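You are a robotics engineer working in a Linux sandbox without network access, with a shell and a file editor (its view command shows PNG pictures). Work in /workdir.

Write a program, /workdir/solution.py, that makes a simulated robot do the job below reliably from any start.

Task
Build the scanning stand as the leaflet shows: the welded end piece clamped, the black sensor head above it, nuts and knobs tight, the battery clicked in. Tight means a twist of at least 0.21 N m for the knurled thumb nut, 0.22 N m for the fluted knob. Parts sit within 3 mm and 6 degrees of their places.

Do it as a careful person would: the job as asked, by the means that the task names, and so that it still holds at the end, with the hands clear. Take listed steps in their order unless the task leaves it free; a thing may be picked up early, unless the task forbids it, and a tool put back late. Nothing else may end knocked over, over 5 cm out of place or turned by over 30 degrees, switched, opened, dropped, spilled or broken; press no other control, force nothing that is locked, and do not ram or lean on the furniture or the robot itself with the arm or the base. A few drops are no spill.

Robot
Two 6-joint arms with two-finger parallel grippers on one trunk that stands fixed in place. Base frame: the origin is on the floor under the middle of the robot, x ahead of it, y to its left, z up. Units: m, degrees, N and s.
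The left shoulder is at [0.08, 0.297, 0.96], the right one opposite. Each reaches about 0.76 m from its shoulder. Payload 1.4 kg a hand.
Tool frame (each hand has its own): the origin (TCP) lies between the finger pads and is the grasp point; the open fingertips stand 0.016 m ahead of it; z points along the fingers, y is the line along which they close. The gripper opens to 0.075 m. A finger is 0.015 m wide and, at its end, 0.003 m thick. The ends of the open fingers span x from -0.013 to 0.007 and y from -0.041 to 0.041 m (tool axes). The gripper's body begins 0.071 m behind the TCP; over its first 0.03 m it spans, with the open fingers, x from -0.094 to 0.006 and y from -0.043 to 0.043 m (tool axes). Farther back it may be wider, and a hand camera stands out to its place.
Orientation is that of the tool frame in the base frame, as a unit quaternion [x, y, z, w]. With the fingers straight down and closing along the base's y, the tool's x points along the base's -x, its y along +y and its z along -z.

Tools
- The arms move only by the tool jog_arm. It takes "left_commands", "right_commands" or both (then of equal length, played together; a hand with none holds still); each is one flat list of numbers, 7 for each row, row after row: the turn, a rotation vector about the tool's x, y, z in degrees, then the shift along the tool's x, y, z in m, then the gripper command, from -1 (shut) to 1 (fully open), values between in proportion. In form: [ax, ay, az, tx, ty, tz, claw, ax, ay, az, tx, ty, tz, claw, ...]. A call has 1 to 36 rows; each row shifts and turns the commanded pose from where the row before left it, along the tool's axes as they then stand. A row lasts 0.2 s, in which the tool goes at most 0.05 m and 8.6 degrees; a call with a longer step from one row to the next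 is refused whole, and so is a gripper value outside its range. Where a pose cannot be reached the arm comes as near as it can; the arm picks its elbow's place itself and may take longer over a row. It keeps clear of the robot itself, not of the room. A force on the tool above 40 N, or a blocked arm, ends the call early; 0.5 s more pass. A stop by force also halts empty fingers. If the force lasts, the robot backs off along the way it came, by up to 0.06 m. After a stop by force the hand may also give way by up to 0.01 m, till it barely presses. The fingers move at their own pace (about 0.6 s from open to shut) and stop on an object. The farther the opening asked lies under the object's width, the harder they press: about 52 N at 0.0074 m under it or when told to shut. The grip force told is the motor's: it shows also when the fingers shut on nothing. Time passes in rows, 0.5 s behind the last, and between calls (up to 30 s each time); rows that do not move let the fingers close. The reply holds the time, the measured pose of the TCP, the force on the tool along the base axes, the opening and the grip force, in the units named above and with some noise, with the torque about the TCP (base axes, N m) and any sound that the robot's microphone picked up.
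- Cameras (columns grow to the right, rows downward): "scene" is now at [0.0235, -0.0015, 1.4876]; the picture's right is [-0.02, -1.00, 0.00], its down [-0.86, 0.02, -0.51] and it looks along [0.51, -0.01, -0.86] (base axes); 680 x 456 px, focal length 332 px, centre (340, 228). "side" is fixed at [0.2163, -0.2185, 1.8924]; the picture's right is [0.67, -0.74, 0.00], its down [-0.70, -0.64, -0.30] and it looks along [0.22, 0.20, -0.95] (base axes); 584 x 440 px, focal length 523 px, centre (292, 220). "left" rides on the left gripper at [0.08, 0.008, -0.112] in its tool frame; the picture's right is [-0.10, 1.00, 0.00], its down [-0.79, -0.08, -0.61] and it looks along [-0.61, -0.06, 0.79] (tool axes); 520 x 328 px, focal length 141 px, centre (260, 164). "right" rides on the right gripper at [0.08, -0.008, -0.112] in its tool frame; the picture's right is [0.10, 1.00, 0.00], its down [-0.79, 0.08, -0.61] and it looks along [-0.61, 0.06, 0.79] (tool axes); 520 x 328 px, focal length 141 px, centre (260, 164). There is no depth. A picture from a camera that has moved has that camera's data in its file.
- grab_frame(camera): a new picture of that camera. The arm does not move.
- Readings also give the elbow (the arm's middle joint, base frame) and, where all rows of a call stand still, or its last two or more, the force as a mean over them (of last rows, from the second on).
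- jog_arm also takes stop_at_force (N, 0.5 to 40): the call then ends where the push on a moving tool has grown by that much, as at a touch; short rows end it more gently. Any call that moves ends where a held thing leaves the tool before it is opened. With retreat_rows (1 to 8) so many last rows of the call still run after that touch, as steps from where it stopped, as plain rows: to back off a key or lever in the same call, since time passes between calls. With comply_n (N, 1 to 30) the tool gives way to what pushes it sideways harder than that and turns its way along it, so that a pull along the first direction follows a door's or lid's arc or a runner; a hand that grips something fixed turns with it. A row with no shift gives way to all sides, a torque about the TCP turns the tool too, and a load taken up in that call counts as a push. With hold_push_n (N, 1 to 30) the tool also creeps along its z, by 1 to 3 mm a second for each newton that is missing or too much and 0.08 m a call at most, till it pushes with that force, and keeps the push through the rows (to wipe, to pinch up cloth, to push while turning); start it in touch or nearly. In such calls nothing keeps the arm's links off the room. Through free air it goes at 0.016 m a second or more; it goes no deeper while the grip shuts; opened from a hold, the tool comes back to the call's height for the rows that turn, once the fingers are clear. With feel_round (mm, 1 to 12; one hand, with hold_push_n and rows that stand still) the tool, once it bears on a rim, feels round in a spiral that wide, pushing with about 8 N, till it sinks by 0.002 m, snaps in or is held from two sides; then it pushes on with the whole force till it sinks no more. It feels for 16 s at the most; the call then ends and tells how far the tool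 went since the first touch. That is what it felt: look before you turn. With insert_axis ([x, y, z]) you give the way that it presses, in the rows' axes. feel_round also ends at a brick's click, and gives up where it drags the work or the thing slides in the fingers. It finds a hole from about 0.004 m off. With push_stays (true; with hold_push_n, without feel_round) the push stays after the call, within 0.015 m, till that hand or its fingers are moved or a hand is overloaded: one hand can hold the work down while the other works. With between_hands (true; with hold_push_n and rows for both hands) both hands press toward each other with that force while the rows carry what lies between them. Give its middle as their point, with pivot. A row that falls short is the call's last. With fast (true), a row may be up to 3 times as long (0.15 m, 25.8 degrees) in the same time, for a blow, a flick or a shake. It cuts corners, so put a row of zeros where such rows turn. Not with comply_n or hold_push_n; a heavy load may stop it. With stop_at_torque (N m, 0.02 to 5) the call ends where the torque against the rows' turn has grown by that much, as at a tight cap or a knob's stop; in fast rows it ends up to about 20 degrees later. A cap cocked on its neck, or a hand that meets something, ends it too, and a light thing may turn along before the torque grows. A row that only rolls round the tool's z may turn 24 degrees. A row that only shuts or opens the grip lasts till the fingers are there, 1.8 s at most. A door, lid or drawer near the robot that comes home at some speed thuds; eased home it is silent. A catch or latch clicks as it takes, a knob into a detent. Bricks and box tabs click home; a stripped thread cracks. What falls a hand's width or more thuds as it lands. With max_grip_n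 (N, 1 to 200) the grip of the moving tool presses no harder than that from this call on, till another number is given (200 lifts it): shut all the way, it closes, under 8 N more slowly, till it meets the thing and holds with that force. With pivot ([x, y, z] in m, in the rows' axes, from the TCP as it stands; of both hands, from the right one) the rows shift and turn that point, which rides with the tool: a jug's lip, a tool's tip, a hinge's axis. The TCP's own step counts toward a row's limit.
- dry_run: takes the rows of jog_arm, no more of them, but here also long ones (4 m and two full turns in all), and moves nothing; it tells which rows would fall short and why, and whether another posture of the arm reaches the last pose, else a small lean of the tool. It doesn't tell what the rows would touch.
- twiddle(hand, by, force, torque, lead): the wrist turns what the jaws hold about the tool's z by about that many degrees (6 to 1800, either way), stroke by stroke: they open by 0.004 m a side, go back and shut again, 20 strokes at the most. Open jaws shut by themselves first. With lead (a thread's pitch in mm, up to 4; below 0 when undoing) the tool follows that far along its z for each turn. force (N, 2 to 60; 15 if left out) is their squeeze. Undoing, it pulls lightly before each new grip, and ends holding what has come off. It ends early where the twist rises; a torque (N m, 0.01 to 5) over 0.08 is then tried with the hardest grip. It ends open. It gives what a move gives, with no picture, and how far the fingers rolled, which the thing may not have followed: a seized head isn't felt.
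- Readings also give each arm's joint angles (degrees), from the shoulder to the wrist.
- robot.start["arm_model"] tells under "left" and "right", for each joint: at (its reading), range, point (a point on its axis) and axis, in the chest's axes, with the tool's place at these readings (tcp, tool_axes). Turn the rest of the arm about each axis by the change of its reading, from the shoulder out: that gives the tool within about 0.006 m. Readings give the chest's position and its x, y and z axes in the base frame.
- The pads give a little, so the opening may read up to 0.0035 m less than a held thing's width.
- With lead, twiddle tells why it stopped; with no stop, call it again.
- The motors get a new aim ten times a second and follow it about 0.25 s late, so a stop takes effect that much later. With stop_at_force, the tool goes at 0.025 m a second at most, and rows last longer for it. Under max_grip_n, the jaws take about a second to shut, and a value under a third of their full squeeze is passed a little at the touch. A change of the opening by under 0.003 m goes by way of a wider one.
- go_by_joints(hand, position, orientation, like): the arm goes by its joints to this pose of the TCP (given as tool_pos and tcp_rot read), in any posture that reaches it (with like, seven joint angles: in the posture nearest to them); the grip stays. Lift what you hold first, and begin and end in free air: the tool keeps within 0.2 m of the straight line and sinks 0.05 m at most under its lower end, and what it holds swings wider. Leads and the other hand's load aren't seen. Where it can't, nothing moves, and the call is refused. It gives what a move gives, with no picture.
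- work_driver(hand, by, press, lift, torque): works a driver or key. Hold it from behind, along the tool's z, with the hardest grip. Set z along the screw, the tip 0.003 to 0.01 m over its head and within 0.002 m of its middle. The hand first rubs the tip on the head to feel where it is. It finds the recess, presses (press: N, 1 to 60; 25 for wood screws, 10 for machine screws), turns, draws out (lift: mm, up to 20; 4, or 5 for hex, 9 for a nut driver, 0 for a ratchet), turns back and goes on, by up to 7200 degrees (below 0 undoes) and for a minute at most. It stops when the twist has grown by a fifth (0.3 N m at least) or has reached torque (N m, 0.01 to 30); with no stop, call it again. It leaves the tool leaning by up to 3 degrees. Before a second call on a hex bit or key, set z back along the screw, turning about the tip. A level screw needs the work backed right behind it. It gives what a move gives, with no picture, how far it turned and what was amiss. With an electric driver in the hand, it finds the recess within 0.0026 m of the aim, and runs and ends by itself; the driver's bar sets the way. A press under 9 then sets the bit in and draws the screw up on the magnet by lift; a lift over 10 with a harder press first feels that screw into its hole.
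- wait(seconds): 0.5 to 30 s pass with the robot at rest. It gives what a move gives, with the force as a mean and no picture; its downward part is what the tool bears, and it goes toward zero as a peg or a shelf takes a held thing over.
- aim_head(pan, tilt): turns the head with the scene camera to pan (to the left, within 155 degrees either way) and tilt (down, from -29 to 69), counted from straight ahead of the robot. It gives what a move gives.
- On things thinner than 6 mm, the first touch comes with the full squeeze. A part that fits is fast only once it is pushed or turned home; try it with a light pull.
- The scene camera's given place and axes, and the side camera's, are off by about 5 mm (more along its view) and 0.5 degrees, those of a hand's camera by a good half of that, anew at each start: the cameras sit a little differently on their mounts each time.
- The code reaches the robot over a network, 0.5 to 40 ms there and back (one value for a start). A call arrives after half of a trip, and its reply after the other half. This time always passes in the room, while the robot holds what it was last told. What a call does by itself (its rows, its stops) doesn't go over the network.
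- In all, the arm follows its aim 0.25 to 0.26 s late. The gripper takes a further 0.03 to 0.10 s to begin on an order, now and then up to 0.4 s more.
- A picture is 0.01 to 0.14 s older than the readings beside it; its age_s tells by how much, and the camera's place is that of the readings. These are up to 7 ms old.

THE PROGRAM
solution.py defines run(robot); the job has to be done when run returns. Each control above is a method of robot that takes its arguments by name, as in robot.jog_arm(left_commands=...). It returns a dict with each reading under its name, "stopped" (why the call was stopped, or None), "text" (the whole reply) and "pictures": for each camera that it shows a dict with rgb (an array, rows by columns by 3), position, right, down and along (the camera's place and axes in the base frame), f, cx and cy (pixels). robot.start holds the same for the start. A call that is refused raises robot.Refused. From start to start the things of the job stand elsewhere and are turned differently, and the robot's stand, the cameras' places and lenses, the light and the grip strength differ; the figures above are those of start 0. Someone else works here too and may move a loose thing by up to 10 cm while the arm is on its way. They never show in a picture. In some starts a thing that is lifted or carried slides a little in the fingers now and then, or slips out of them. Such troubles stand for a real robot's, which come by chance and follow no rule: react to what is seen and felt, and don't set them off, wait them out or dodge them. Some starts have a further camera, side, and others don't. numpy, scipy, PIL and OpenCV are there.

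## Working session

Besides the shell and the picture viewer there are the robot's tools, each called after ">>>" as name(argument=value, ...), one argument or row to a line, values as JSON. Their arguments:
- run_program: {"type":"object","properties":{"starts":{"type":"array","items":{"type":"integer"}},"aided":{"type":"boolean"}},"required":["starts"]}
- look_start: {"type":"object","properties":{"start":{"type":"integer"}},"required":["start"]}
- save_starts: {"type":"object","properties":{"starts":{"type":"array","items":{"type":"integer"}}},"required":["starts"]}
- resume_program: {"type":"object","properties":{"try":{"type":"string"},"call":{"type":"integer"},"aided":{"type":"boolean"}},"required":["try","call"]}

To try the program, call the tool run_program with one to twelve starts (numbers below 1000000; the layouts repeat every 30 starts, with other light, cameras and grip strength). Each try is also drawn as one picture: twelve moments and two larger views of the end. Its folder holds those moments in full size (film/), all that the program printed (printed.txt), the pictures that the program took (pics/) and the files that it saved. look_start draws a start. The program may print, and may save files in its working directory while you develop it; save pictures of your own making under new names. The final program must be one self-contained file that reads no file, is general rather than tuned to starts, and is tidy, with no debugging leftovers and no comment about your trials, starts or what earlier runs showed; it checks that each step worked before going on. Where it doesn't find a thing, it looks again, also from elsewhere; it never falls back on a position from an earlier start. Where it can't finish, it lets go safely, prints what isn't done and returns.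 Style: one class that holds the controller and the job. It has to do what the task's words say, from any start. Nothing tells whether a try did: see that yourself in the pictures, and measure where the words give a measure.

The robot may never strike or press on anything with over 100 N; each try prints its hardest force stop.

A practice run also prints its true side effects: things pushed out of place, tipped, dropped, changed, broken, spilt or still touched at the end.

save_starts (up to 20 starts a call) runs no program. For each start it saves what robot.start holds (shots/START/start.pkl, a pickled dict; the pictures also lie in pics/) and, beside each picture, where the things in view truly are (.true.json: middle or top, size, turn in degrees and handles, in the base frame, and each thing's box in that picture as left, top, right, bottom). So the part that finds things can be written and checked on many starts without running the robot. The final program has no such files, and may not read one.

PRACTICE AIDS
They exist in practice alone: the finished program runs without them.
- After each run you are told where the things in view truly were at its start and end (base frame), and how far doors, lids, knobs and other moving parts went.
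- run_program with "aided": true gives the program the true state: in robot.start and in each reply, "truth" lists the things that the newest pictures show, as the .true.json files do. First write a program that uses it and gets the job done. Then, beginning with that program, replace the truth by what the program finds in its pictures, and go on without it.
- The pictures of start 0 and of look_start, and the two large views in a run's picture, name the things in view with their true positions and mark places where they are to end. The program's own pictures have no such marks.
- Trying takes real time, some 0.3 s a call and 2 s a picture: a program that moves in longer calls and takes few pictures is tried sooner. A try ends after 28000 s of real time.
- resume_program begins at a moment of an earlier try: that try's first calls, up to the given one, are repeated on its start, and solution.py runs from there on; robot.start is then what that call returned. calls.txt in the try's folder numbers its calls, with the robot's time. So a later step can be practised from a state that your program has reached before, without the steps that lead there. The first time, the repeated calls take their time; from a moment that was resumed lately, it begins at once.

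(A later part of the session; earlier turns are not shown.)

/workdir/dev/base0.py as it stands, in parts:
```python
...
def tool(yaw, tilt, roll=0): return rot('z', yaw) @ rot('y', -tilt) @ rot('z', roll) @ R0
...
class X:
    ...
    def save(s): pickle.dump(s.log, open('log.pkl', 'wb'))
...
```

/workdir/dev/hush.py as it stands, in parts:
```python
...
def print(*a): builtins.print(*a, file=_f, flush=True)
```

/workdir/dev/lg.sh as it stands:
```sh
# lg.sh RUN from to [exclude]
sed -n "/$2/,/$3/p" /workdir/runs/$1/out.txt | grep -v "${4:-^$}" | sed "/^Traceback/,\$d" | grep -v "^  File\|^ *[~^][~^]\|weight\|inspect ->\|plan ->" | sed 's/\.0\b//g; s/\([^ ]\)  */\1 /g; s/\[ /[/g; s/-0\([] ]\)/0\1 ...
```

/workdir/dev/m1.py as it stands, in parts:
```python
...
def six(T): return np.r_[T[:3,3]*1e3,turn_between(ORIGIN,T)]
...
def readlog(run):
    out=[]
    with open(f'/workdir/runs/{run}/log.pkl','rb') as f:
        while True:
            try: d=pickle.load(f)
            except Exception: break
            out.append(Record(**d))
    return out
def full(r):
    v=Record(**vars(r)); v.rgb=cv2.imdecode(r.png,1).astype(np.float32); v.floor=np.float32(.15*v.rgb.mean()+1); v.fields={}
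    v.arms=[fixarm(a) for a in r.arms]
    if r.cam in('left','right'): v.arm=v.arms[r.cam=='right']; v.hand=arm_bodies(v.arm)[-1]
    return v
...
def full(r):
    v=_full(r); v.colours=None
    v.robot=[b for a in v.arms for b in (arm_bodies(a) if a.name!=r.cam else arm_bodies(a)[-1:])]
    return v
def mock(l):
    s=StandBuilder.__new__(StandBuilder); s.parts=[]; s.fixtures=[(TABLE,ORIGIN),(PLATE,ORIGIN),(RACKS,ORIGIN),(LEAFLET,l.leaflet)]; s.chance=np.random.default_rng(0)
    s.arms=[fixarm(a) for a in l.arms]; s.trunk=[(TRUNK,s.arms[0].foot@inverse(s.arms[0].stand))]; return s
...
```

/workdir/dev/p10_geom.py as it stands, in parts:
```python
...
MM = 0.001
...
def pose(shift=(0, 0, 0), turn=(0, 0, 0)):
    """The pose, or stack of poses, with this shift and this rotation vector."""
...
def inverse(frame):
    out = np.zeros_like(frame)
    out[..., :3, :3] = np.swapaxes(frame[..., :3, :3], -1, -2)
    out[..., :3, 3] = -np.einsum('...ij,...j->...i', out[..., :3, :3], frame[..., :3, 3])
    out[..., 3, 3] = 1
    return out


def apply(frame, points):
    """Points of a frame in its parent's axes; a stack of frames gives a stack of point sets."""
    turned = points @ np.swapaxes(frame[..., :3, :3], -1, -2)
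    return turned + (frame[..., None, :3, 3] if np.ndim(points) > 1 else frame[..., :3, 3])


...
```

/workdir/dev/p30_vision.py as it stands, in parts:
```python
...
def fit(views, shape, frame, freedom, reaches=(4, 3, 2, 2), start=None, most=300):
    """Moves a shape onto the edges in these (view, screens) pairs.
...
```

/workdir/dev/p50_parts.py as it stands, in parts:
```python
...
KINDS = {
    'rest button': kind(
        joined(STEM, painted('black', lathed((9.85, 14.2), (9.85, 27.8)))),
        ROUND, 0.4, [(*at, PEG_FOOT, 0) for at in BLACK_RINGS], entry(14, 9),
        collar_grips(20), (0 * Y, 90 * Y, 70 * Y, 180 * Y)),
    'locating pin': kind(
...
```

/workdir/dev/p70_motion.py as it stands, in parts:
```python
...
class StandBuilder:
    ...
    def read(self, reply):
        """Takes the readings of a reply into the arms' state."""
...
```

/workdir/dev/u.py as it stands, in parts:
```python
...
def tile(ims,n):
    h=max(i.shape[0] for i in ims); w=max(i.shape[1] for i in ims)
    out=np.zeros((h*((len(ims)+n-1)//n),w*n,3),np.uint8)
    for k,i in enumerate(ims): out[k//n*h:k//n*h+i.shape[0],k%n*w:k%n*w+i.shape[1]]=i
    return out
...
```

```bash
cd /workdir/dev && cat m1.py an34.py an42.py an44.py; ls ../runs | tail -30; du -sh ../runs; df -h /workdir | tail -1
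```

```text
import glob,pickle,time,u,sys
exec(''.join(open(f).read() for f in sorted(glob.glob('/workdir/dev/p[0-9]*.py'))))
np.set_printoptions(precision=2,suppress=True,linewidth=200,floatmode='fixed',sign=' ')
_s=open('/workdir/dev/m0.py').read(); exec(_s[_s.index('def overlay'):_s.index('def locate')]+_s[_s.index('def sharp'):])
def six(T): return np.r_[T[:3,3]*1e3,turn_between(ORIGIN,T)]
def bench(s):
    P=[t for t in u.truth(s%30) if t['name']=='square post']; return np.array([round(P[0]['centre'][0]-.595,2)+.482,round(min(p['centre'][1] for p in P)-.286,2),.74])
def readlog(run):
    out=[]
    with open(f'/workdir/runs/{run}/log.pkl','rb') as f:
        while True:
            try: d=pickle.load(f)
            except Exception: break
            out.append(Record(**d))
    return out
def full(r):
    v=Record(**vars(r)); v.rgb=cv2.imdecode(r.png,1).astype(np.float32); v.floor=np.float32(.15*v.rgb.mean()+1); v.fields={}
    v.arms=[fixarm(a) for a in r.arms]
    if r.cam in('left','right'): v.arm=v.arms[r.cam=='right']; v.hand=arm_bodies(v.arm)[-1]
    return v
_full=full
def full(r):
    v=_full(r); v.colours=None
    v.robot=[b for a in v.arms for b in (arm_bodies(a) if a.name!=r.cam else arm_bodies(a)[-1:])]
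    return v
def mock(l):
    s=StandBuilder.__new__(StandBuilder); s.parts=[]; s.fixtures=[(TABLE,ORIGIN),(PLATE,ORIGIN),(RACKS,ORIGIN),(LEAFLET,l.leaflet)]; s.chance=np.random.default_rng(0)
    s.arms=[fixarm(a) for a in l.arms]; s.trunk=[(TRUNK,s.arms[0].foot@inverse(s.arms[0].stand))]; return s
def mid(p): return apply(p.pose,p.kind.shape.middle)
def truths(L,s):
    T=[]
    for l in L:
        for t in l.truth:
            n=[k for k in KINDS if k.split()[-1] in t['name']]
            if n and all(np.linalg.norm(np.array(t['centre'])-o['centre'])>.008 for o in T): T.append({**t,'name':n[0],'c':np.array(t['centre'])-bench(s)})
    return T
def fixarm(a):
    a=Record(**{**a,'part':None})
    if a.errors.ndim==2: a.errors=np.r_[a.errors[:6].ravel(),0]; a.posture=posture(a,a.tool)
    return a
def ideal(s,c=0.,short=0.):
    b=StandBuilder.__new__(StandBuilder); b.parts=[]; b.chance=np.random.default_rng(0); W=pose(-bench(s))
    b.fixtures=[(TABLE,ORIGIN),(PLATE,ORIGIN),(RACKS,ORIGIN),(LEAFLET,pose((.2,0,0),30*Y))]; b.trunk=[(TRUNK,W)]
    b.arms=[b.new_arm('left',1),b.new_arm('right',-1)]
    for a in b.arms:
        a.foot=W@a.stand; a.errors=0*USUAL; a.errors[6]=c; a.errors[SHORT]=short; a.joints=np.array([48*a.side,-3,9,-42,0,0.]); a.sides=np.zeros(6); a.gap=.075; b.locate(a)
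    return b
def restored(path):
    s=StandBuilder.__new__(StandBuilder); vars(s).update(pickle.load(open(path,'rb')))
    for p in s.parts: p.kind=KINDS[p.name]
    return s
exec(open('m1.py').read())
L=readlog(sys.argv[1]); name=[n for n in KINDS if sys.argv[2] in n][0]; K=KINDS[name]; z,h=int(sys.argv[3]),int(sys.argv[4])
ims=[]
for k in map(int,sys.argv[5:]):
    l=L[k]; v=full(l); F=min([p[1] for p in l.parts if p[0]==name],key=lambda F:np.linalg.norm(F[:3,3]-v.arm.tool[:3,3]))
    ims.append(overlay(v,[(K.shape,F,v.robot)],z,(apply(F,K.shape.middle),h)))
u.save('a',u.tile(ims,1200//(2*h)))
exec(open('m1.py').read())
run=sys.argv[1]; s=int(run.split('start')[1]); P=np.array(eval(sys.argv[2]))-bench(s)
L=readlog(run); ims=[]
for k,l in enumerate(L):
    loc=apply(inverse(l.pose),P)
    if l.cam=='scene' and k==0 or np.linalg.norm(loc)<.3 and loc[2]>.1 and abs(loc[1]/loc[2])<1.0 and k>14:
        v=full(l); im=overlay(v,[],6 if l.cam=='scene' else 3,(P,120)); cv2.putText(im,str(k),(5,20),0,.7,(255,0,255),2); cv2.circle(im,(120,120),30,(255,0,255)); ims.append(im)
u.save('a',u.tile(ims[:15],5))
import re,glob,sys,numpy as np
for f in sorted(sum([glob.glob(f'../runs/{r}*/out.txt') for r in sys.argv[1:]],[])):
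    name='';A=[];S=[]
    for l in open(f):
        m=re.match(r'\s*pick n\d+ t(\d+) (.*?) (left|right)',l)
        if m: name=m[2].split()[-1]; k=0
        m=re.search(r'look#(\d+)',l)
        if m: look=m[1]
        m=re.match(r'\s*hold found ([\d.]+)/(\d+) amt \[(.*?)\]',l)
        if m:
            a=np.array(m[3].split(),float)*[1.5,.5,.6,2,.5]*(1 if k<2 else .5); k+=1
            if abs(a[0])>1.2 or abs(a[3])>3.5 or float(m[1])<.5: A.append(f'{name}#{look}/{k} f{m[1]} {a[0]:.1f}mm {a[3]:.0f}deg')
        m=re.match(r'\s*sitting (.*) (True|False) score (\S+) found ([\d.]+)/(\d+) \[(.*?)\]',l)
        if m:
            a=np.array(m[6].split(),float); S.append(f'{m[1].split()[-1][:4]}{"" if m[2]=="True" else "!"} {float(m[3]):.1f} {np.linalg.norm(a[:3]):.1f}')
    print(f.split('/')[2],'; '.join(A)); print('     ',', '.join(S))
021_start1
022_start1
022_start8
022_start9
023_start1
024_start1
025_start1
026_start1
027_start0
027_start1
027_start10
027_start12
027_start15
027_start19
027_start21
027_start24
027_start27
027_start3
027_start4
027_start9
028_start1
028_start10
028_start12
028_start15
028_start21
028_start24
028_start27
028_start3
028_start4
028_start9
2.1G	../runs
/dev/vda        252G  3.6G   78G   5% /
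```

```bash
cd /workdir/dev && W=160 sh lg.sh 028_start24 "lay_out\|CHECKPOINT\|fetch" "OVERXX" "look#\| b \[\|hold found\|track ->" | head -70; echo ======; W=160 sh lg.sh 028_start4 "survey\|fetch" "OVERXX" "look#\| b \[\|hold found\|track ->" | head -50
```

```text
CHECKPOINT 76 real 230 cpu 55
fit_part n76 t194 rest button 0
  inspect n76 t194 rest button
    measured rest button [37.4 292.1 0.8 -0.8 -1.6 6.7] 2.7 true-mine [0 -0.2 -0.7] yaw -66
  plan n82 t206 rest button target[27 -50 8 0 0 0] seat 0
  pick n82 t206 rest button left grip[-5.2 0 33 0 153 0] -> [27 -50 8 0 0 -45] seat 0 q[-37.4 64.5 -36.4 -54.6 -4.1 -6.6]
  place n90 t217 gap 18.4 force [0 0.4 -3] hold err [0.3 0 -1.3 0 0 0]
  insert n94 t224 left [27 -50 8 0 0 -45]
    hook n94 t224 left [27 -50 22 0 0 -45]
      hook -> True
    sink n102 t232 left [27 -50 8 0 0 -45]
  release n106 t236 left
  confirm n109 t239 left rest button
    sitting rest button True score 1.50 found 0.91/46 [0.3 0.3 -0.9 0 -0.5 0] true-mine [0 0 0.1] yaw 168
CHECKPOINT 111 real 281 cpu 59
fit_part n111 t240 rest button 1
  inspect n111 t240 rest button
    measured rest button [279.2 227.7 1.4 0.6 -0.9 -4.7] 2.3 true-mine [1 -0.6 -1.3] yaw 98
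  plan n117 t253 rest button target[27 50 8 0 0 0] seat 1
  fetch n117 t253 rest button
    lifting -> left grip[-4.3 1.4 26.7 -62 108.7 -16.1] -> [190 210 0 0 0 30] seat None q[-17.5 68.8 -28.5 -73 47 92.3]
    pick n117 t253 rest button left grip[-4.3 1.4 26.7 -62 108.7 -16.1] -> [190 210 0 0 0 30] seat None q[-17.5 68.8 -28.5 -73 47 92.3]
      RAISED pick RuntimeError('the rest button is not between the fingers') 
recover n126 t279 
  !! n127 None | the left forearm leant on something, up to 4 N
  !! n128 None | the left forearm leant on something, up to 4 N
CHECKPOINT 130 real 334 cpu 78
fit_part n130 t284 rest button 1
  survey n130 t284 rest button
    scene#35
    inspect n139 t304 rest button
      measured rest button [295.3 191.7 5.3 -73.5 40.3 104.1] 0 true-mine [-4.2 9.2 -1] yaw 82
  inspect n145 t317 rest button
    measured rest button [281.1 224.5 5 44.5 58.7 -64.4] 1.7 true-mine [-0.7 0 -0.9] yaw 82
  plan n151 t327 rest button target[27 50 8 0 0 0] seat 1
  fetch n151 t327 rest button
    dragging -> left grip[-21.8 -6.3 17.4 1.2 86.2 72.2] [-71.3 -10.1 0]
    drag n151 t327 rest button left grip[-21.8 -6.3 17.4 1.2 86.2 72.2] [-71.3 -10.1 0]
  inspect n159 t366 rest button
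    RAISED inspect LookupError('the rest button is not where it was') 
recover n165 t376 
CHECKPOINT 169 real 418 cpu 103
fit_part n169 t382 rest button 1
  survey n169 t382 rest button
    scene#45
    inspect n178 t400 rest button
      measured rest button [307.9 206.9 7.9 103.9 19.1 -138.1] 0 true-mine [-9.9 3.4 -1.5] yaw -154
  inspect n184 t410 rest button
    measured rest button [307.1 208.3 8.1 102.1 21.7 -136] 0 true-mine [-9.3 2.8 -1.8] yaw -154
  plan n190 t422 rest button target[27 50 8 0 0 0] seat 1
  fetch n190 t422 rest button
    lifting -> left grip[-6.2 -7.7 36.7 -153 -76 -25.4] -> [-35 315 0 0 0 15] seat None q[-13.5 37.2 22.2 -62.7 17.4 -99.4]
    pick n190 t422 rest button left grip[-6.2 -7.7 36.7 -153 -76 -25.4] -> [-35 315 0 0 0 15] seat None q[-13.5 37.2 22.2 -62.7 17.4 -99.4]
      RAISED pick RuntimeError('the rest button is not between the fingers') 
recover n199 t452 
CHECKPOINT 203 real 493 cpu 128
fit_part n203 t457 rest button 1
  survey n203 t457 rest button
    scene#54
    inspect n212 t477 rest button
      measured rest button [280.1 223.2 8.5 -36.8 75.7 24.7] 0 true-mine [-0.5 -0.3 -0.1] yaw -50
  inspect n218 t488 rest button
    measured rest button [279.3 223.3 11.9 -30.8 86.9 30.3] 1.8 true-mine [-0.1 0 -1.7] yaw -50
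  plan n224 t498 rest button target[27 50 8 0 0 0] seat 1
  fetch n224 t498 rest button
    dragging -> left grip[-18.6 5.7 7.6 59 -8.8 85.4] [-47.3 -8.1 0]
    drag n224 t498 rest button left grip[-18.6 5.7 7.6 59 -8.8 85.4] [-47.3 -8.1 0]
  inspect n231 t534 rest button
    RAISED inspect LookupError('the rest button is not where it was') 
recover n237 t543 
======
survey n53 t119 strap clamp
  scene#15
  inspect n60 t131 strap clamp
    measured strap clamp [188.9 353 -6.2 -16 19.5 77.3] 2.5 true-mine [1 1.8 -0.2] yaw -100
CHECKPOINT 67 real 180 cpu 46
fit_part n67 t160 rest button 0
  inspect n67 t160 rest button
    measured rest button [-209.7 14.9 27.2 -0.2 179.3 1.4] 2.2 true-mine [-0.4 -0.1 0.7] yaw 56
  plan n73 t172 rest button target[27 -50 8 0 0 0] seat 0
  pick n73 t172 rest button left grip[10.6 0 9.8 0 -45 0] -> [-80 61.1 31.9 -61.5 -80.2 -80.2] seat None q[-41.1 61 -8.3 -26.2 40.2 -32.4]
  place n82 t198 gap 18.5 force [0.9 -1.4 -2.1] hold err [-0.2 0 0.9 0 -0.2 0]
  release n89 t210 left
  inspect n92 t214 rest button
    measured rest button [-87 60.4 31.6 -69.6 68.7 69.9] 2.2 true-mine [0.2 -0.3 0.3] yaw 180
  plan n98 t221 rest button target[27 -50 8 0 0 0] seat 0
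  pick n98 t221 rest button left grip[-8.3 0 29.8 0 126 0] -> [27 -50 8 0 0 -15] seat 0 q[-32.8 40.4 28.5 -120.9 14.7 11.3]
  place n106 t236 gap 18.2 force [-0.6 -0.6 -3.7] hold err [-0.2 0 -0.4 0 -0.2 0]
  insert n110 t243 left [27 -50 8 0 0 -15]
    hook n110 t243 left [27 -50 22 0 0 -15]
      hook -> True
    sink n124 t256 left [27 -50 8 0 0 -15]
  release n131 t263 left
  confirm n134 t267 left rest button
    sitting rest button True score 1.35 found 0.93/45 [0.1 0 -0.2 0.3 0.4 0] true-mine [0 0 0.1] yaw 138
CHECKPOINT 136 real 297 cpu 66
fit_part n136 t268 rest button 1
  inspect n136 t268 rest button
    measured rest button [-109.5 177.3 -0.3 1 -0.2 -2.3] 2.7 true-mine [0.5 -0.1 0.4] yaw -63
  plan n142 t276 rest button target[27 50 8 0 0 0] seat 1
  pick n142 t276 rest button left grip[-1 0 34.5 0 180 0] -> [27 50 8 0 0 45] seat 1 q[-13.3 59.4 -28.2 -30.8 0 58.9]
  place n150 t290 gap 18.5 force [-0.2 0.6 -2.6] hold err [1 0 -0.4 0 0.2 0]
  insert n154 t295 left [27 50 8 0 0 45]
    hook n154 t295 left [27 50 22 0 0 45]
      hook -> True
    sink n165 t305 left [27 50 8 0 0 45]
  release n169 t309 left
  confirm n172 t312 left rest button
    sitting rest button True score 1.40 found 0.92/38 [-0.5 -0.2 0.3 0.3 -0.1 0] true-mine [0 0 0.1] yaw 0
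CHECKPOINT 174 real 333 cpu 71
fit_part n174 t313 rest button 2
  inspect n174 t313 rest button
    measured rest button [-213 392.1 -0.4 0.3 0.2 2] 2.7 true-mine [-0.1 0 0.5] yaw 139
  plan n180 t326 rest button target[-27 0 8 0 0 0] seat 2
  pick n180 t326 rest button left grip[-1 0 34.5 0 180 0] -> [-27 0 8 0 0 -15] seat 2 q[-25.3 57 -23.5 -33 -0.1 10.8]
  place n190 t341 gap 18.5 force [-0.5 0 -2.3] hold err [2.6 0 0.2 0 0.4 0]
  insert n194 t348 left [-27 0 8 0 0 -15]
    hook n194 t348 left [-27 0 22 0 0 -15]
      hook -> True
    sink n206 t359 left [-27 0 8 0 0 -15]
  release n210 t363 left
```

```bash
cd /workdir/dev && W=160 sh lg.sh 028_start3 "survey\|fetch" "OVERXX" "look#\| b \[\|hold found\|track ->" | head -70; cat an28.py an38.py
```

```text
survey n53 t110 rest button
  scene#15
  inspect n60 t121 rest button
    RAISED inspect LookupError('the rest button is not where it was') 
  inspect n80 t162 rest button
    RAISED inspect LookupError('the rest button is not where it was') 
  RAISED survey LookupError('a rest button is nowhere to be seen') 
recover n152 t294 
survey n155 t298 rest button
  scene#44
  inspect n178 t337 rest button
    RAISED inspect LookupError('the rest button is not where it was') 
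  inspect n223 t420 rest button
    measured rest button [145.4 139.4 26.9 2.9 179.3 -0.2] 2.1 true-mine [0.4 -0.4 1] yaw 79
CHECKPOINT 232 real 433 cpu 89
fit_part n232 t457 rest button 0
  inspect n232 t457 rest button
    measured rest button [145.4 139.5 27.4 -6.5 179 -1.1] 2 true-mine [0.4 -0.4 0.5] yaw 79
  plan n238 t467 rest button target[27 -50 8 0 0 0] seat 0
  pick n238 t467 rest button left grip[10.6 0 9.8 0 -45 0] -> [-80 136.1 31.9 -61.5 -80.2 -80.2] seat None q[-44 66.4 -19.8 -18.5 38.7 -29.9]
  place n248 t491 gap 18.5 force [0 -0.8 -2.5] hold err [-1.2 0 -1.1 0 -0.2 0]
  release n255 t503 left
  inspect n258 t506 rest button
    measured rest button [-81.6 165.2 9 -64.8 71.3 65.4] 2.1 true-mine [1.3 13.9 0.8] yaw -6
  plan n264 t517 rest button target[27 -50 8 0 0 0] seat 0
  pick n264 t517 rest button left grip[9.2 0 33.6 0 -135 0] -> [-80 -75 22 0 0 60] seat None q[-29.8 65.8 -24.6 -40.6 -45.5 90]
    RAISED track RuntimeError('the rest button has been moved') 
recover n269 t538 
CHECKPOINT 273 real 521 cpu 118
fit_part n273 t544 rest button 0
  survey n273 t544 rest button
    scene#75
    inspect n276 t550 rest button
      measured rest button [-81.2 164.9 9.5 -66.1 69.6 65] 0 true-mine [1.1 14.3 0.3] yaw -6
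  inspect n282 t560 rest button
    measured rest button [-77.5 206.6 9.8 73.3 66.6 -73.3] 1.8 true-mine [-0.2 0.3 0.2] yaw -6
  plan n288 t571 rest button target[27 -50 8 0 0 0] seat 0
  pick n288 t571 rest button left grip[11.5 0 22 0 -90 0] -> [-80 61.1 31.9 -69.3 -69.3 -69.3] seat None q[-37.5 46.3 -3.7 -42.1 -0.7 -52.3]
  place n296 t589 gap 18.7 force [-1.1 -0.4 -2.7] hold err [0.3 0 -0.7 0 0 0]
  release n304 t603 left
  inspect n307 t606 rest button
    measured rest button [-76.7 61.2 31.3 -70.2 67.9 71] 2.1 true-mine [0.2 -0.1 0.6] yaw -180
  plan n313 t613 rest button target[27 -50 8 0 0 0] seat 0
  pick n313 t613 rest button left grip[-10.6 0 32.2 0 135 0] -> [27 -50 8 0 0 -90] seat 0 q[-29.5 60.8 -24.2 -62.7 -38.6 -50.7]
  place n323 t630 gap 18.3 force [1.2 -0.5 -2.7] hold err [1.3 0 -0.8 0 0 0]
  insert n328 t642 left [27 -50 8 0 0 -90]
    hook n328 t642 left [27 -50 22 0 0 -90]
      hook -> True
    sink n338 t651 left [27 -50 8 0 0 -90]
  release n342 t654 left
  confirm n345 t657 left rest button
    sitting rest button True score 1.15 found 0.96/45 [0.2 -0.3 -0.1 1 -0.4 0] true-mine [0 0 0.1] yaw 4
OVER 657.3
from m1 import *
LAY=pickle.load(open('lay.pkl','rb'))
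def layout(s,c=0,k=0):
    b=ideal(s,c,k); b.fixtures[3]=(LEAFLET,LAY[s%30][0])
    for t in truths([Record(truth=u.truth(s%30))],s):
        K=KINDS[t['name']]; F=pose(t['c'],(t['yaw']+180*('clamp' in t['name']))*Z)@spin(Y,t['tilt'])@pose(-K.shape.middle); b.parts.append(Record(name=t['name'],kind=K,pose=F,seat=None))
        low=apply(F,K.shape.points)[:,2].min()
        if abs(low)<.003 or low<0: F[2,3]-=low
    if s>=30:
        r=np.random.default_rng(s)
        for a in b.arms: a.errors[OFFSET]=r.normal(size=6)*(.4,.4,.4,0,1.5,0)+r.choice(SIDES,6)*r.uniform(.5,1,6)*(0,0,0,3,0,5); a.errors[SHORT]=r.uniform(.001,.006); b.locate(a)
    return b
def tag(st,K):
    return st.arm.name[0]+('' if any(st.grip is g for g in K.grips) else f'<c{st.grip.cost:.1f} roll{90-angle((st.start@st.grip.tool)[:3,1],Z):.0f} b{posture(st.arm,st.start@st.grip.tool)[2]-STRAIGHT:.0f}>')
def fake(b,out):
    def pick(p,m): out.append(p.name.split()[-1][:3]+'-'+tag(m,p.kind)); p.pose=m.end
    def drag(p,arm,grip,slide): out.append('drag%s'%(slide[:2]*1e3).round().tolist()); p.pose=shifted(p.pose,slide)
    b.pick=pick; b.place=lambda m:0; b.drag=drag; b.inspect=lambda p:p
def one(b,p,i,out):
    K=p.kind; goal=Record(pose=shifted(K.seats[i],K.thread*Z),depth=K.depth,seat=i,cost=0)
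    if b.handiness(p,goal.pose)>99: return out.append('XSEAT '+p.name)
    for k in range(8):
        st=b.plan(p,goal)
        try: b.pick(p,st) if st else b.fetch(p)
        except RuntimeError as e: return out.append('X%s %s'%((mid(p)*1e3).round().tolist(),str(e)[-9:]))
        if st and st.seat is not None: return
    out.append('XLOOP')
if __name__=='__main__':
  for s in map(int,sys.argv[1:]):
    b=layout(s,0,.003); out=[]; t0=time.time(); fake(b,out)
    for p in b.loose():
        if b.threatened(p):
            out.append('EARLY')
            try: b.fetch(p)
            except RuntimeError: out.append('X '+p.name)
    for n,K in KINDS.items():
        for i,F in enumerate(K.seats):
            if not b.loose(n): b.parts.append(Record(name=n,kind=K,pose=F,seat=i)); continue
            p=min(b.loose(n),key=lambda p:apart(mid(p),F[:3,3])); k=len(out); one(b,p,i,out)
            if len(out)<=k+2 and all(len(o)==5 for o in out[k:]): del out[k:]
            p.pose,p.seat=F,i
    print(s,f'{time.time()-t0:.0f}s',*out,flush=True)
from an28 import *
C=[(0,297,312),(3,146,139),(4,-210,15),(4,128,-13),(5,201,309),(5,142,-2),(6,294,293),(15,258,289),(16,243,264),(17,197,324),(18,151,69),(19,-22,241),(19,254,284),(24,280,227),(26,328,-279),(27,277,252)]
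for s,x,y in C[int(sys.argv[1])::2]:
    b=layout(s,0,.003); p=min(b.parts,key=lambda p:apart(mid(p),np.array([x,y,0])*MM)); t0=time.time()
    out=[]; fake(b,out); one(b,p,len(p.kind.seats)//2,out); print(s,p.name,x,y,*out,f'{time.time()-t0:.0f}s',flush=True)
```

```bash
cd /workdir/dev && W=200 sh lg.sh 028_start24 "fetch n117" "survey" ; grep -n "^1[12][0-9]\b" ../runs/028_start24/calls.txt | cut -c1-220 | sed -n 7,20p; rm -f ../v/*; OMP_NUM_THREADS=1 python3 an34.py 028_start24 button 4 200 31 32 33 34 52 53
```

```text
  fetch n117 t253 rest button
    lifting -> left grip[-4.3 1.4 26.7 -62 108.7 -16.1] -> [190 210 0 0 0 30] seat None q[-17.5 68.8 -28.5 -73 47 92.3]
    pick n117 t253 rest button left grip[-4.3 1.4 26.7 -62 108.7 -16.1] -> [190 210 0 0 0 30] seat None q[-17.5 68.8 -28.5 -73 47 92.3]
      look#33 l
      track -> found 0.86/85 amt [1.3 0.1 -0.5 -0.1 0.2 0]
      look#34 l
      track -> found 0.90/70 amt [0.1 0.2 -0.6 -0.1 0.1 0]
      RAISED pick RuntimeError('the rest button is not between the fingers') 
recover n126 t279 
  !! n127 None | the left forearm leant on something, up to 4 N
  !! n128 None | the left forearm leant on something, up to 4 N
CHECKPOINT 130 real 334 cpu 78
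fit_part n130 t284 rest button 1
  survey n130 t284 rest button
116:116 253.2 s jog_arm
117:117 253.2 s grab_frame
118:118 271.8 s go_by_joints
119:119 273.7 s jog_arm
120:120 273.8 s grab_frame
121:121 275.1 s jog_arm
122:122 275.2 s grab_frame
123:123 276.2 s jog_arm
124:124 277.2 s jog_arm
125:125 278.1 s jog_arm
126:126 279.3 s jog_arm
127:127 280.5 s jog_arm
128:128 282.4 s jog_arm
129:129 283.4 s jog_arm
```

View /workdir/v/a.png

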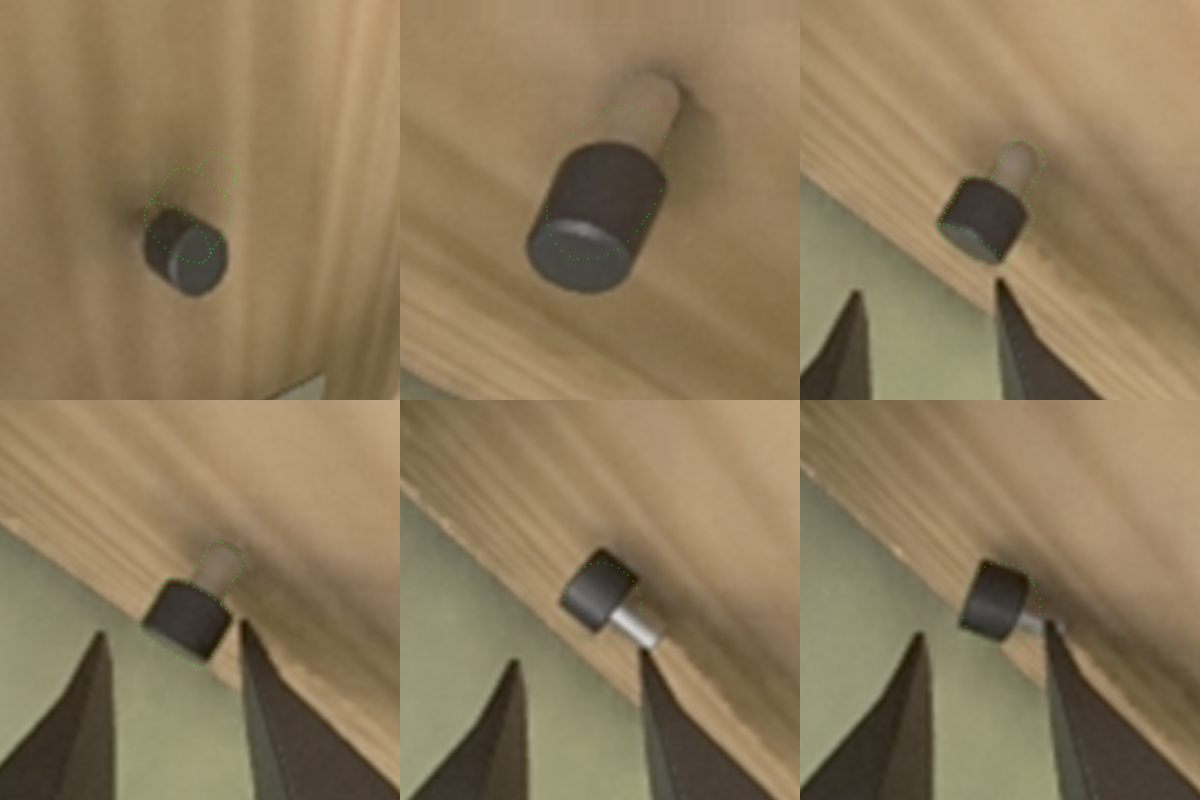

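```bash
cd /workdir/dev && ls ../runs/028_start24 ../runs/028_start24/film | head -50; sed -n 120,130p ../runs/028_start24/calls.txt; cat > an45.py <<'E'
exec(open('m1.py').read())
L=readlog('028_start24'); K=KINDS['rest button']
for k in (33,34,52,53):
    l=L[k]; v=full(l); F=min([p[1] for p in l.parts if p[0]=='rest button'],key=lambda F:np.linalg.norm(F[:3,3]-v.arm.tool[:3,3]))
    b=fit([(v,v.robot)],K.shape,F,np.diag([8*MM]*3+[.3,.3,.01]),(5,4,3,2,2,2))
    print(k,'tool',six(v.arm.tool),'q',v.arm.posture,'gap',v.arm.gap,'part',six(F)[:3],'free',six(b.pose)[:3],b.found,'in tool',apply(inverse(v.arm.tool)@F,np.array([0,0,.021]))*1e3)
print([ (p[0],six(p[1])[:3].round()) for p in L[34].parts if p[1][1,3]>.1 and p[1][0,3]>0], six(L[34].leaflet))
u.save('a',u.tile([cv2.resize(full(L[k]).rgb.astype(np.uint8),None,fx=1.2,fy=1.2) for k in (34,53)],2))
E
OMP_NUM_THREADS=1 python3 an45.py
```

```text
../runs/028_start24:
calls.txt
film
film.png
log.pkl
out.txt
pics
printed.txt
solution.py
state111.pkl
state130.pkl
state169.pkl
state203.pkl
state241.pkl
state76.pkl

../runs/028_start24/film:
00_0s.png
01_20s.png
02_53s.png
03_87s.png
04_111s.png
05_139s.png
06_206s.png
07_272s.png
08_327s.png
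09_388s.png
10_488s.png
11_603s.png
120 273.8 s grab_frame
121 275.1 s jog_arm
122 275.2 s grab_frame
123 276.2 s jog_arm
124 277.2 s jog_arm
125 278.1 s jog_arm
126 279.3 s jog_arm
127 280.5 s jog_arm
128 282.4 s jog_arm
129 283.4 s jog_arm
130 284.4 s wait
33 tool [275.54 228.44  53.61 -56.93 110.70 -18.57] q [ -6.92  79.00 -50.75 -82.77  14.66  53.81] gap 0.0337 part [ 279.23  227.72    1.40] free [ 283.78  229.09    0.09] 0.8604651162790697 in tool [ 18.76  15.56  19.80]
34 tool [276.27 229.78  35.04 -57.43 110.60 -18.29] q [ -6.87  82.13 -52.97 -83.43  14.96  54.11] gap 0.0337 part [ 281.88  227.99    0.86] free [ 282.45  228.54    0.14] 0.8888888888888888 in tool [  8.12   3.53  11.28]
52 tool [269.19 207.17  39.28 -56.11 108.19 -28.71] q [ -7.25  76.20 -37.19 -98.26   9.07  56.96] gap 0.0301 part [ 307.09  208.25    8.10] free [ 311.15  208.11    5.12] 0.5588235294117647 in tool [ 13.09   6.57  28.51]
53 tool [273.00 204.65  29.94 -55.89 107.00 -29.39] q [  -7.47   78.57  -38.80 -100.25    9.33   57.25] gap 0.0301 part [ 306.47  207.65    6.57] free [ 316.37  211.97    4.44] 0.6470588235294118 in tool [  8.79   4.61  20.76]
[('square post', array([ 113.00,  351.00,    4.00])), ('square post', array([ 114.00,  286.00,    4.00])), ('strap clamp', array([ 51.00, 203.00,  -6.00])), ('knurled thumb nut', array([122.00, 405.00,  -0.00])), ('reference target', array([   5.00,  177.00,    5.00])), ('rest button', array([  63.00,  523.00,    4.00])), ('locating pin', array([ 176.00,  264.00,    0.00])), ('locating pin', array([182.00, 391.00,  -0.00])), ('rest button', array([ 282.00,  228.00,    1.00]))] [182.00 -70.00   0.00   0.26  30.00  -0.98]
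```

View /workdir/v/a.png

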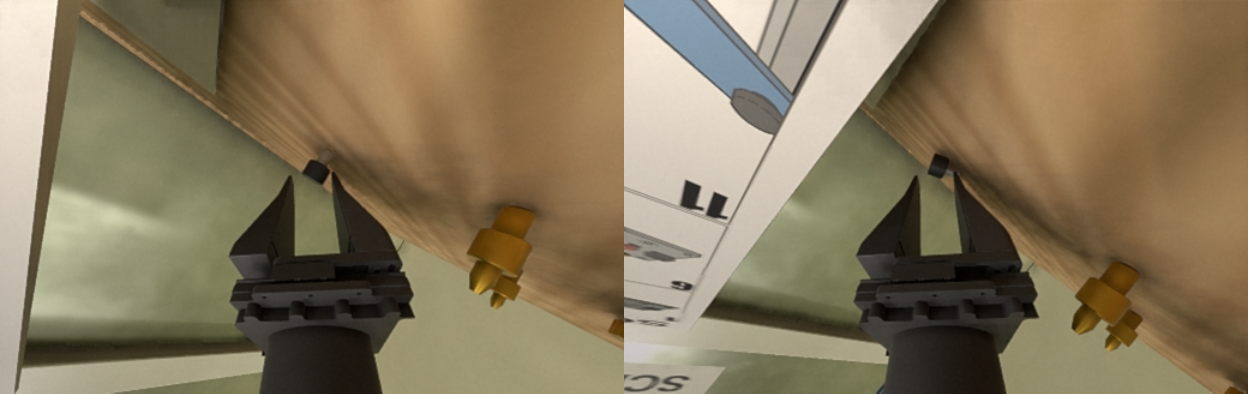

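```bash
cd /workdir/dev && W=180 sh lg.sh 028_start4 "fit_part.*strap clamp" "OVERXX" "look#\| b \[\|hold found\|track ->\|insert\|hook\|sink\|release\|confirm\|CHECK" | head -40; (OMP_NUM_THREADS=1 timeout 560 python3 an38.py 0 > /tmp/o0 & OMP_NUM_THREADS=1 timeout 560 python3 an38.py 1 > /tmp/o1; wait; cat /tmp/o0 /tmp/o1 | sort -n)
```

```text
fit_part n339 t520 strap clamp 0
  inspect n339 t520 strap clamp
    measured strap clamp [-18.3 375.5 0.1 -0.6 -0.9 90.1] 2.6 true-mine [-0.5 -0.4 0.4] yaw -90
  plan n347 t536 strap clamp target[0 -81 22 0 0 90] seat 0
  pick n347 t536 strap clamp left grip[-5.4 0 34.7 -179.4 0 14.1] -> [0 -81 22 0 0 90] seat 0 q[-35.3 64.6 -42.7 -26.7 -7.5 -53.7]
  place n355 t550 gap 21.3 force [-0.1 -0.7 -2.6] hold err [0.9 0 -1.2 0 -0.1 0]
    sitting strap clamp True score 1.23 found 0.99/97 [-0.5 -0.5 -0.5 -0.9 -0.4 0] true-mine [-1 0 0.5] yaw -90
fit_part n381 t577 strap clamp 1
  inspect n381 t577 strap clamp
    measured strap clamp [189.3 354.6 -6.4 -14.1 17.3 78.9] 2.6 true-mine [0.8 0.7 -0.2] yaw -100
  plan n387 t592 strap clamp target[0 81 22 0 0 -90] seat 1
  fetch n387 t592 strap clamp
    dragging -> left grip[-5.3 7.7 37.6 23.8 148.1 -74.6] [-30.9 8.3 0]
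    drag n387 t592 strap clamp left grip[-5.3 7.7 37.6 23.8 148.1 -74.6] [-30.9 8.3 0]
  inspect n393 t620 strap clamp
    measured strap clamp [165.7 352.5 -7.1 -15.3 17.3 81.4] 2.6 true-mine [-0.3 1.7 0.5] yaw -97
  plan n399 t632 strap clamp target[0 81 22 0 0 -90] seat 1
  fetch n399 t632 strap clamp
    RAISED dragging RuntimeError('no hand can get at the strap clamp') 
recover n399 t632 
OVER 645.4
0 strap clamp 297 312 pos-l drag[-28.0, 16.0] drag[-46.0, -14.0] cla-l<c3.0 roll-17 b40> cla-l 26s
3 rest button 146 139 but-l but-l 11s
4 rest button -210 15 but-l but-l 12s
4 sensor bridge 128 -13 bri-l 0s
5 knurled thumb nut 142 -2 nut-l<c1.4 roll-1 b40> nut-l 32s
5 strap clamp 201 309 drag[-32.0, -0.0] pos-l pos-l cla-l cla-l 25s
6 rest button 294 293 pos-l but-l<c1.7 roll35 b27> but-l 33s
15 knurled thumb nut 258 289 pos-l drag[-38.0, -12.0] drag[-68.0, -43.0] nut-l<c1.7 roll1 b33> nut-l 74s
16 rest button 243 264 tar-l but-l 18s
17 knurled thumb nut 197 324 pos-l pos-l nut-l 41s
18 knurled thumb nut 151 69 drag[-34.0, 90.0] nut-l<c1.5 roll-0 b44> nut-l 58s
19 knurled thumb nut 254 284 pos-l drag[-28.0, 39.0] nut-l 38s
19 rest button -22 241 but-r but-r 12s
24 rest button 280 227 but-l<c1.9 roll-37 b32> but-r 17s
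26 black sensor head 328 -279 X[328.0, -279.0, 40.0] nsor head 8s
27 knurled thumb nut 277 252 drag[-31.0, 7.0] drag[-27.0, -17.0] nut-l 35s
```

```bash
cd /workdir/dev && W=200 sh lg.sh 028_start3 "place n248" "pick n264" ; rm -f ../v/*; OMP_NUM_THREADS=1 python3 an34.py 028_start3 button 3 200 69 70 71 72 73 74
```

```text
  place n248 t491 gap 18.5 force [0 -0.8 -2.5] hold err [-1.2 0 -1.1 0 -0.2 0]
  look#69 l [-0.1 0 -0.1 0 0 0]
  hold found 0.93/57 amt [0 -0.4 0 0.3 0] > [227.1 1.7 16.7 -84.9 -38.2 38] -2.5
  look#70 l [0.1 -0.6 0.1 -0.1 0 0.1]
  hold found 0.81/59 amt [0.2 -0.5 -0.1 -0.2 0] > [-0.3 0.2 11.8 -0.7 0 0.2] 1.4
  b [0 0 -1.5] > [0.2 -1.7 13.2 0.7 0.6 -0.5] 5.6
  release n255 t503 left
    b [0 0 0] > [1.1 -0.9 13.5 1.1 1 -0.3] 4
  inspect n258 t506 rest button
    look#71 l [-0.8 -0.3 0 0 0.1 0]
    look#72 l [-0.7 -0.2 -0.2 0 0.2 -0.1]
    measured rest button [-81.6 165.2 9 -64.8 71.3 65.4] 2.1 true-mine [1.3 13.9 0.8] yaw -6
  plan n264 t517 rest button target[27 -50 8 0 0 0] seat 0
  pick n264 t517 rest button left grip[9.2 0 33.6 0 -135 0] -> [-80 -75 22 0 0 60] seat None q[-29.8 65.8 -24.6 -40.6 -45.5 90]
```

View /workdir/v/a.png

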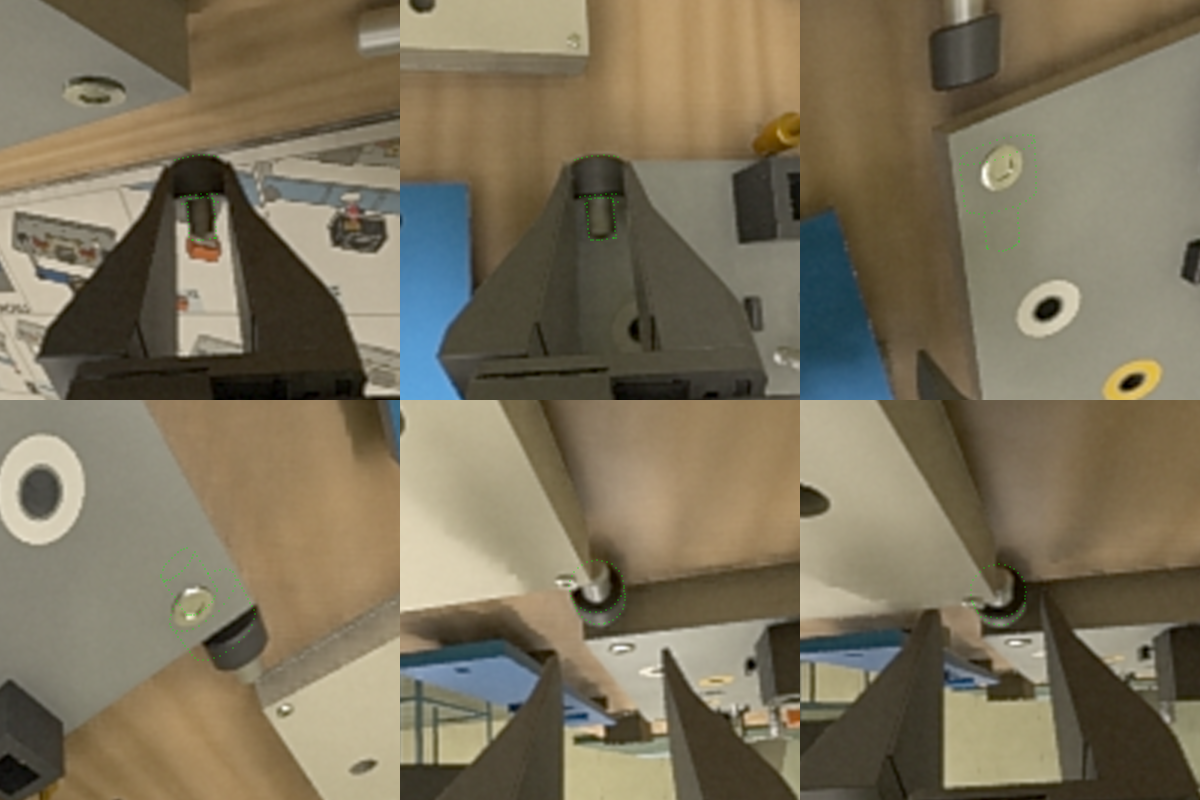

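```bash
cd /workdir/dev && grep -H -B1 "b \[-0.0 -0.0 -1.5\]" ../runs/02[78]*/out.txt | sed 's/..\/runs\///; s/out.txt//; s/found.*>//; s/  */ /g' | cut -c1-150; sed -n 249,258p ../runs/028_start3/calls.txt; cat > an45.py <<'E'
exec(open('m1.py').read())
L=readlog('028_start3'); l=L[70]; v=full(l); b=mock(l); b.parts=[Record(name=n,kind=KINDS[n],pose=F,seat=s) for n,F,s in l.parts if n!='rest button']
print([(p.name[-5:],six(p.pose)[:3].round().tolist()) for p in b.parts if abs(p.pose[1,3])<.25])
print(v.arm.posture,v.arm.joints,v.arm.command)
u.save('a',cv2.resize(v.rgb.astype(np.uint8),None,fx=2,fy=2))
E
OMP_NUM_THREADS=1 python3 an45.py
```

```text
027_start10/- weight 0.8
027_start10/: b [-0.0 -0.0 -1.5] > [-1.8 1.6 2.5 -0.0 0.1 0.2] 2.9
--
028_start10/- hold [ 0.2 0.1 12.6 -0.5 -0.1 -0.2] 2.2
028_start10/: b [-0.0 -0.0 -1.5] > [ 0.9 2.2 -0.1 -0.1 -0.2 0.0] 3.2
--
028_start12/- hold [ 1.5 -0.2 13.0 0.4 -0.3 -0.2] -1.0
028_start12/: b [-0.0 -0.0 -1.5] > [-0.6 -0.1 3.1 0.0 0.1 0.0] 3.6
--
028_start15/- weight 4.5
028_start15/: b [-0.0 -0.0 -1.5] > [-1.0 0.6 -0.8 -0.1 0.1 -0.1] 3.5
--
028_start15/- hold [-1.0 -1.8 11.7 -0.4 -0.1 -0.2] 0.0
028_start15/: b [-0.0 -0.0 -1.5] > [-0.3 -0.4 -0.5 0.0 0.4 -0.1] 4.2
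--
028_start15/- !! n451 None | stops so far: 3
028_start15/: b [-0.0 -0.0 -1.5] > [ 0.1 -1.7 0.6 -0.4 0.0 -0.1] 5.3
--
028_start21/- weight 0.5
028_start21/: b [-0.0 -0.0 -1.5] > [-0.6 1.7 -1.0 -0.3 -0.1 0.3] 2.9
--
028_start21/- weight 1.5
028_start21/: b [-0.0 -0.0 -1.5] > [ 2.2 -2.4 -0.6 -0.1 -0.1 0.1] 2.0
--
028_start27/- weight 4.5
028_start27/: b [-0.0 -0.0 -1.5] > [-0.2 -0.1 6.6 -0.1 0.2 0.2] 3.3
--
028_start3/- hold [-0.3 0.2 11.8 -0.7 0.0 0.2] 1.4
028_start3/: b [-0.0 -0.0 -1.5] > [ 0.2 -1.7 13.2 0.7 0.6 -0.5] 5.6
--
028_start3/- hold [-0.5 -1.1 14.2 -0.8 0.1 0.1] -1.5
028_start3/: b [-0.0 -0.0 -1.5] > [-2.0 -1.8 -0.5 0.1 0.2 -0.4] 3.7
--
028_start4/- hold [-1.0 -1.4 13.6 -0.1 -0.6 0.2] 1.2
028_start4/: b [-0.0 -0.0 -1.5] > [-0.8 0.0 3.5 0.2 0.4 -0.0] 3.6
--
028_start9/- weight 5.4
028_start9/: b [-0.0 -0.0 -1.5] > [-1.1 1.1 -0.1 -0.2 0.3 0.4] 2.5
--
028_start9/- hold [-2.5 -2.4 10.4 -3.6 3.8 -0.1] 0.8
028_start9/: b [-0.0 -0.0 -1.5] > [ 0.9 -0.2 1.6 0.2 -0.1 -0.1] 5.4
249 491.4 s grab_frame
250 492.3 s go_by_joints
251 499.8 s jog_arm
252 499.8 s grab_frame
253 501.0 s jog_arm
254 502.4 s jog_arm
255 503.3 s jog_arm
256 504.2 s jog_arm
257 505.3 s jog_arm
258 506.4 s jog_arm
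[('ridge', [-155.0, 1.0, 12.0]), ('arget', [158.0, 230.0, 4.0]), ('g pin', [14.0, 183.0, -0.0])]
[-43.67  63.98 -18.37 -18.29  38.44 -30.32] [-44.29  63.27 -18.20 -18.27  39.71 -32.81] [-44.64  64.27 -18.35 -18.11  40.28 -32.65]
```

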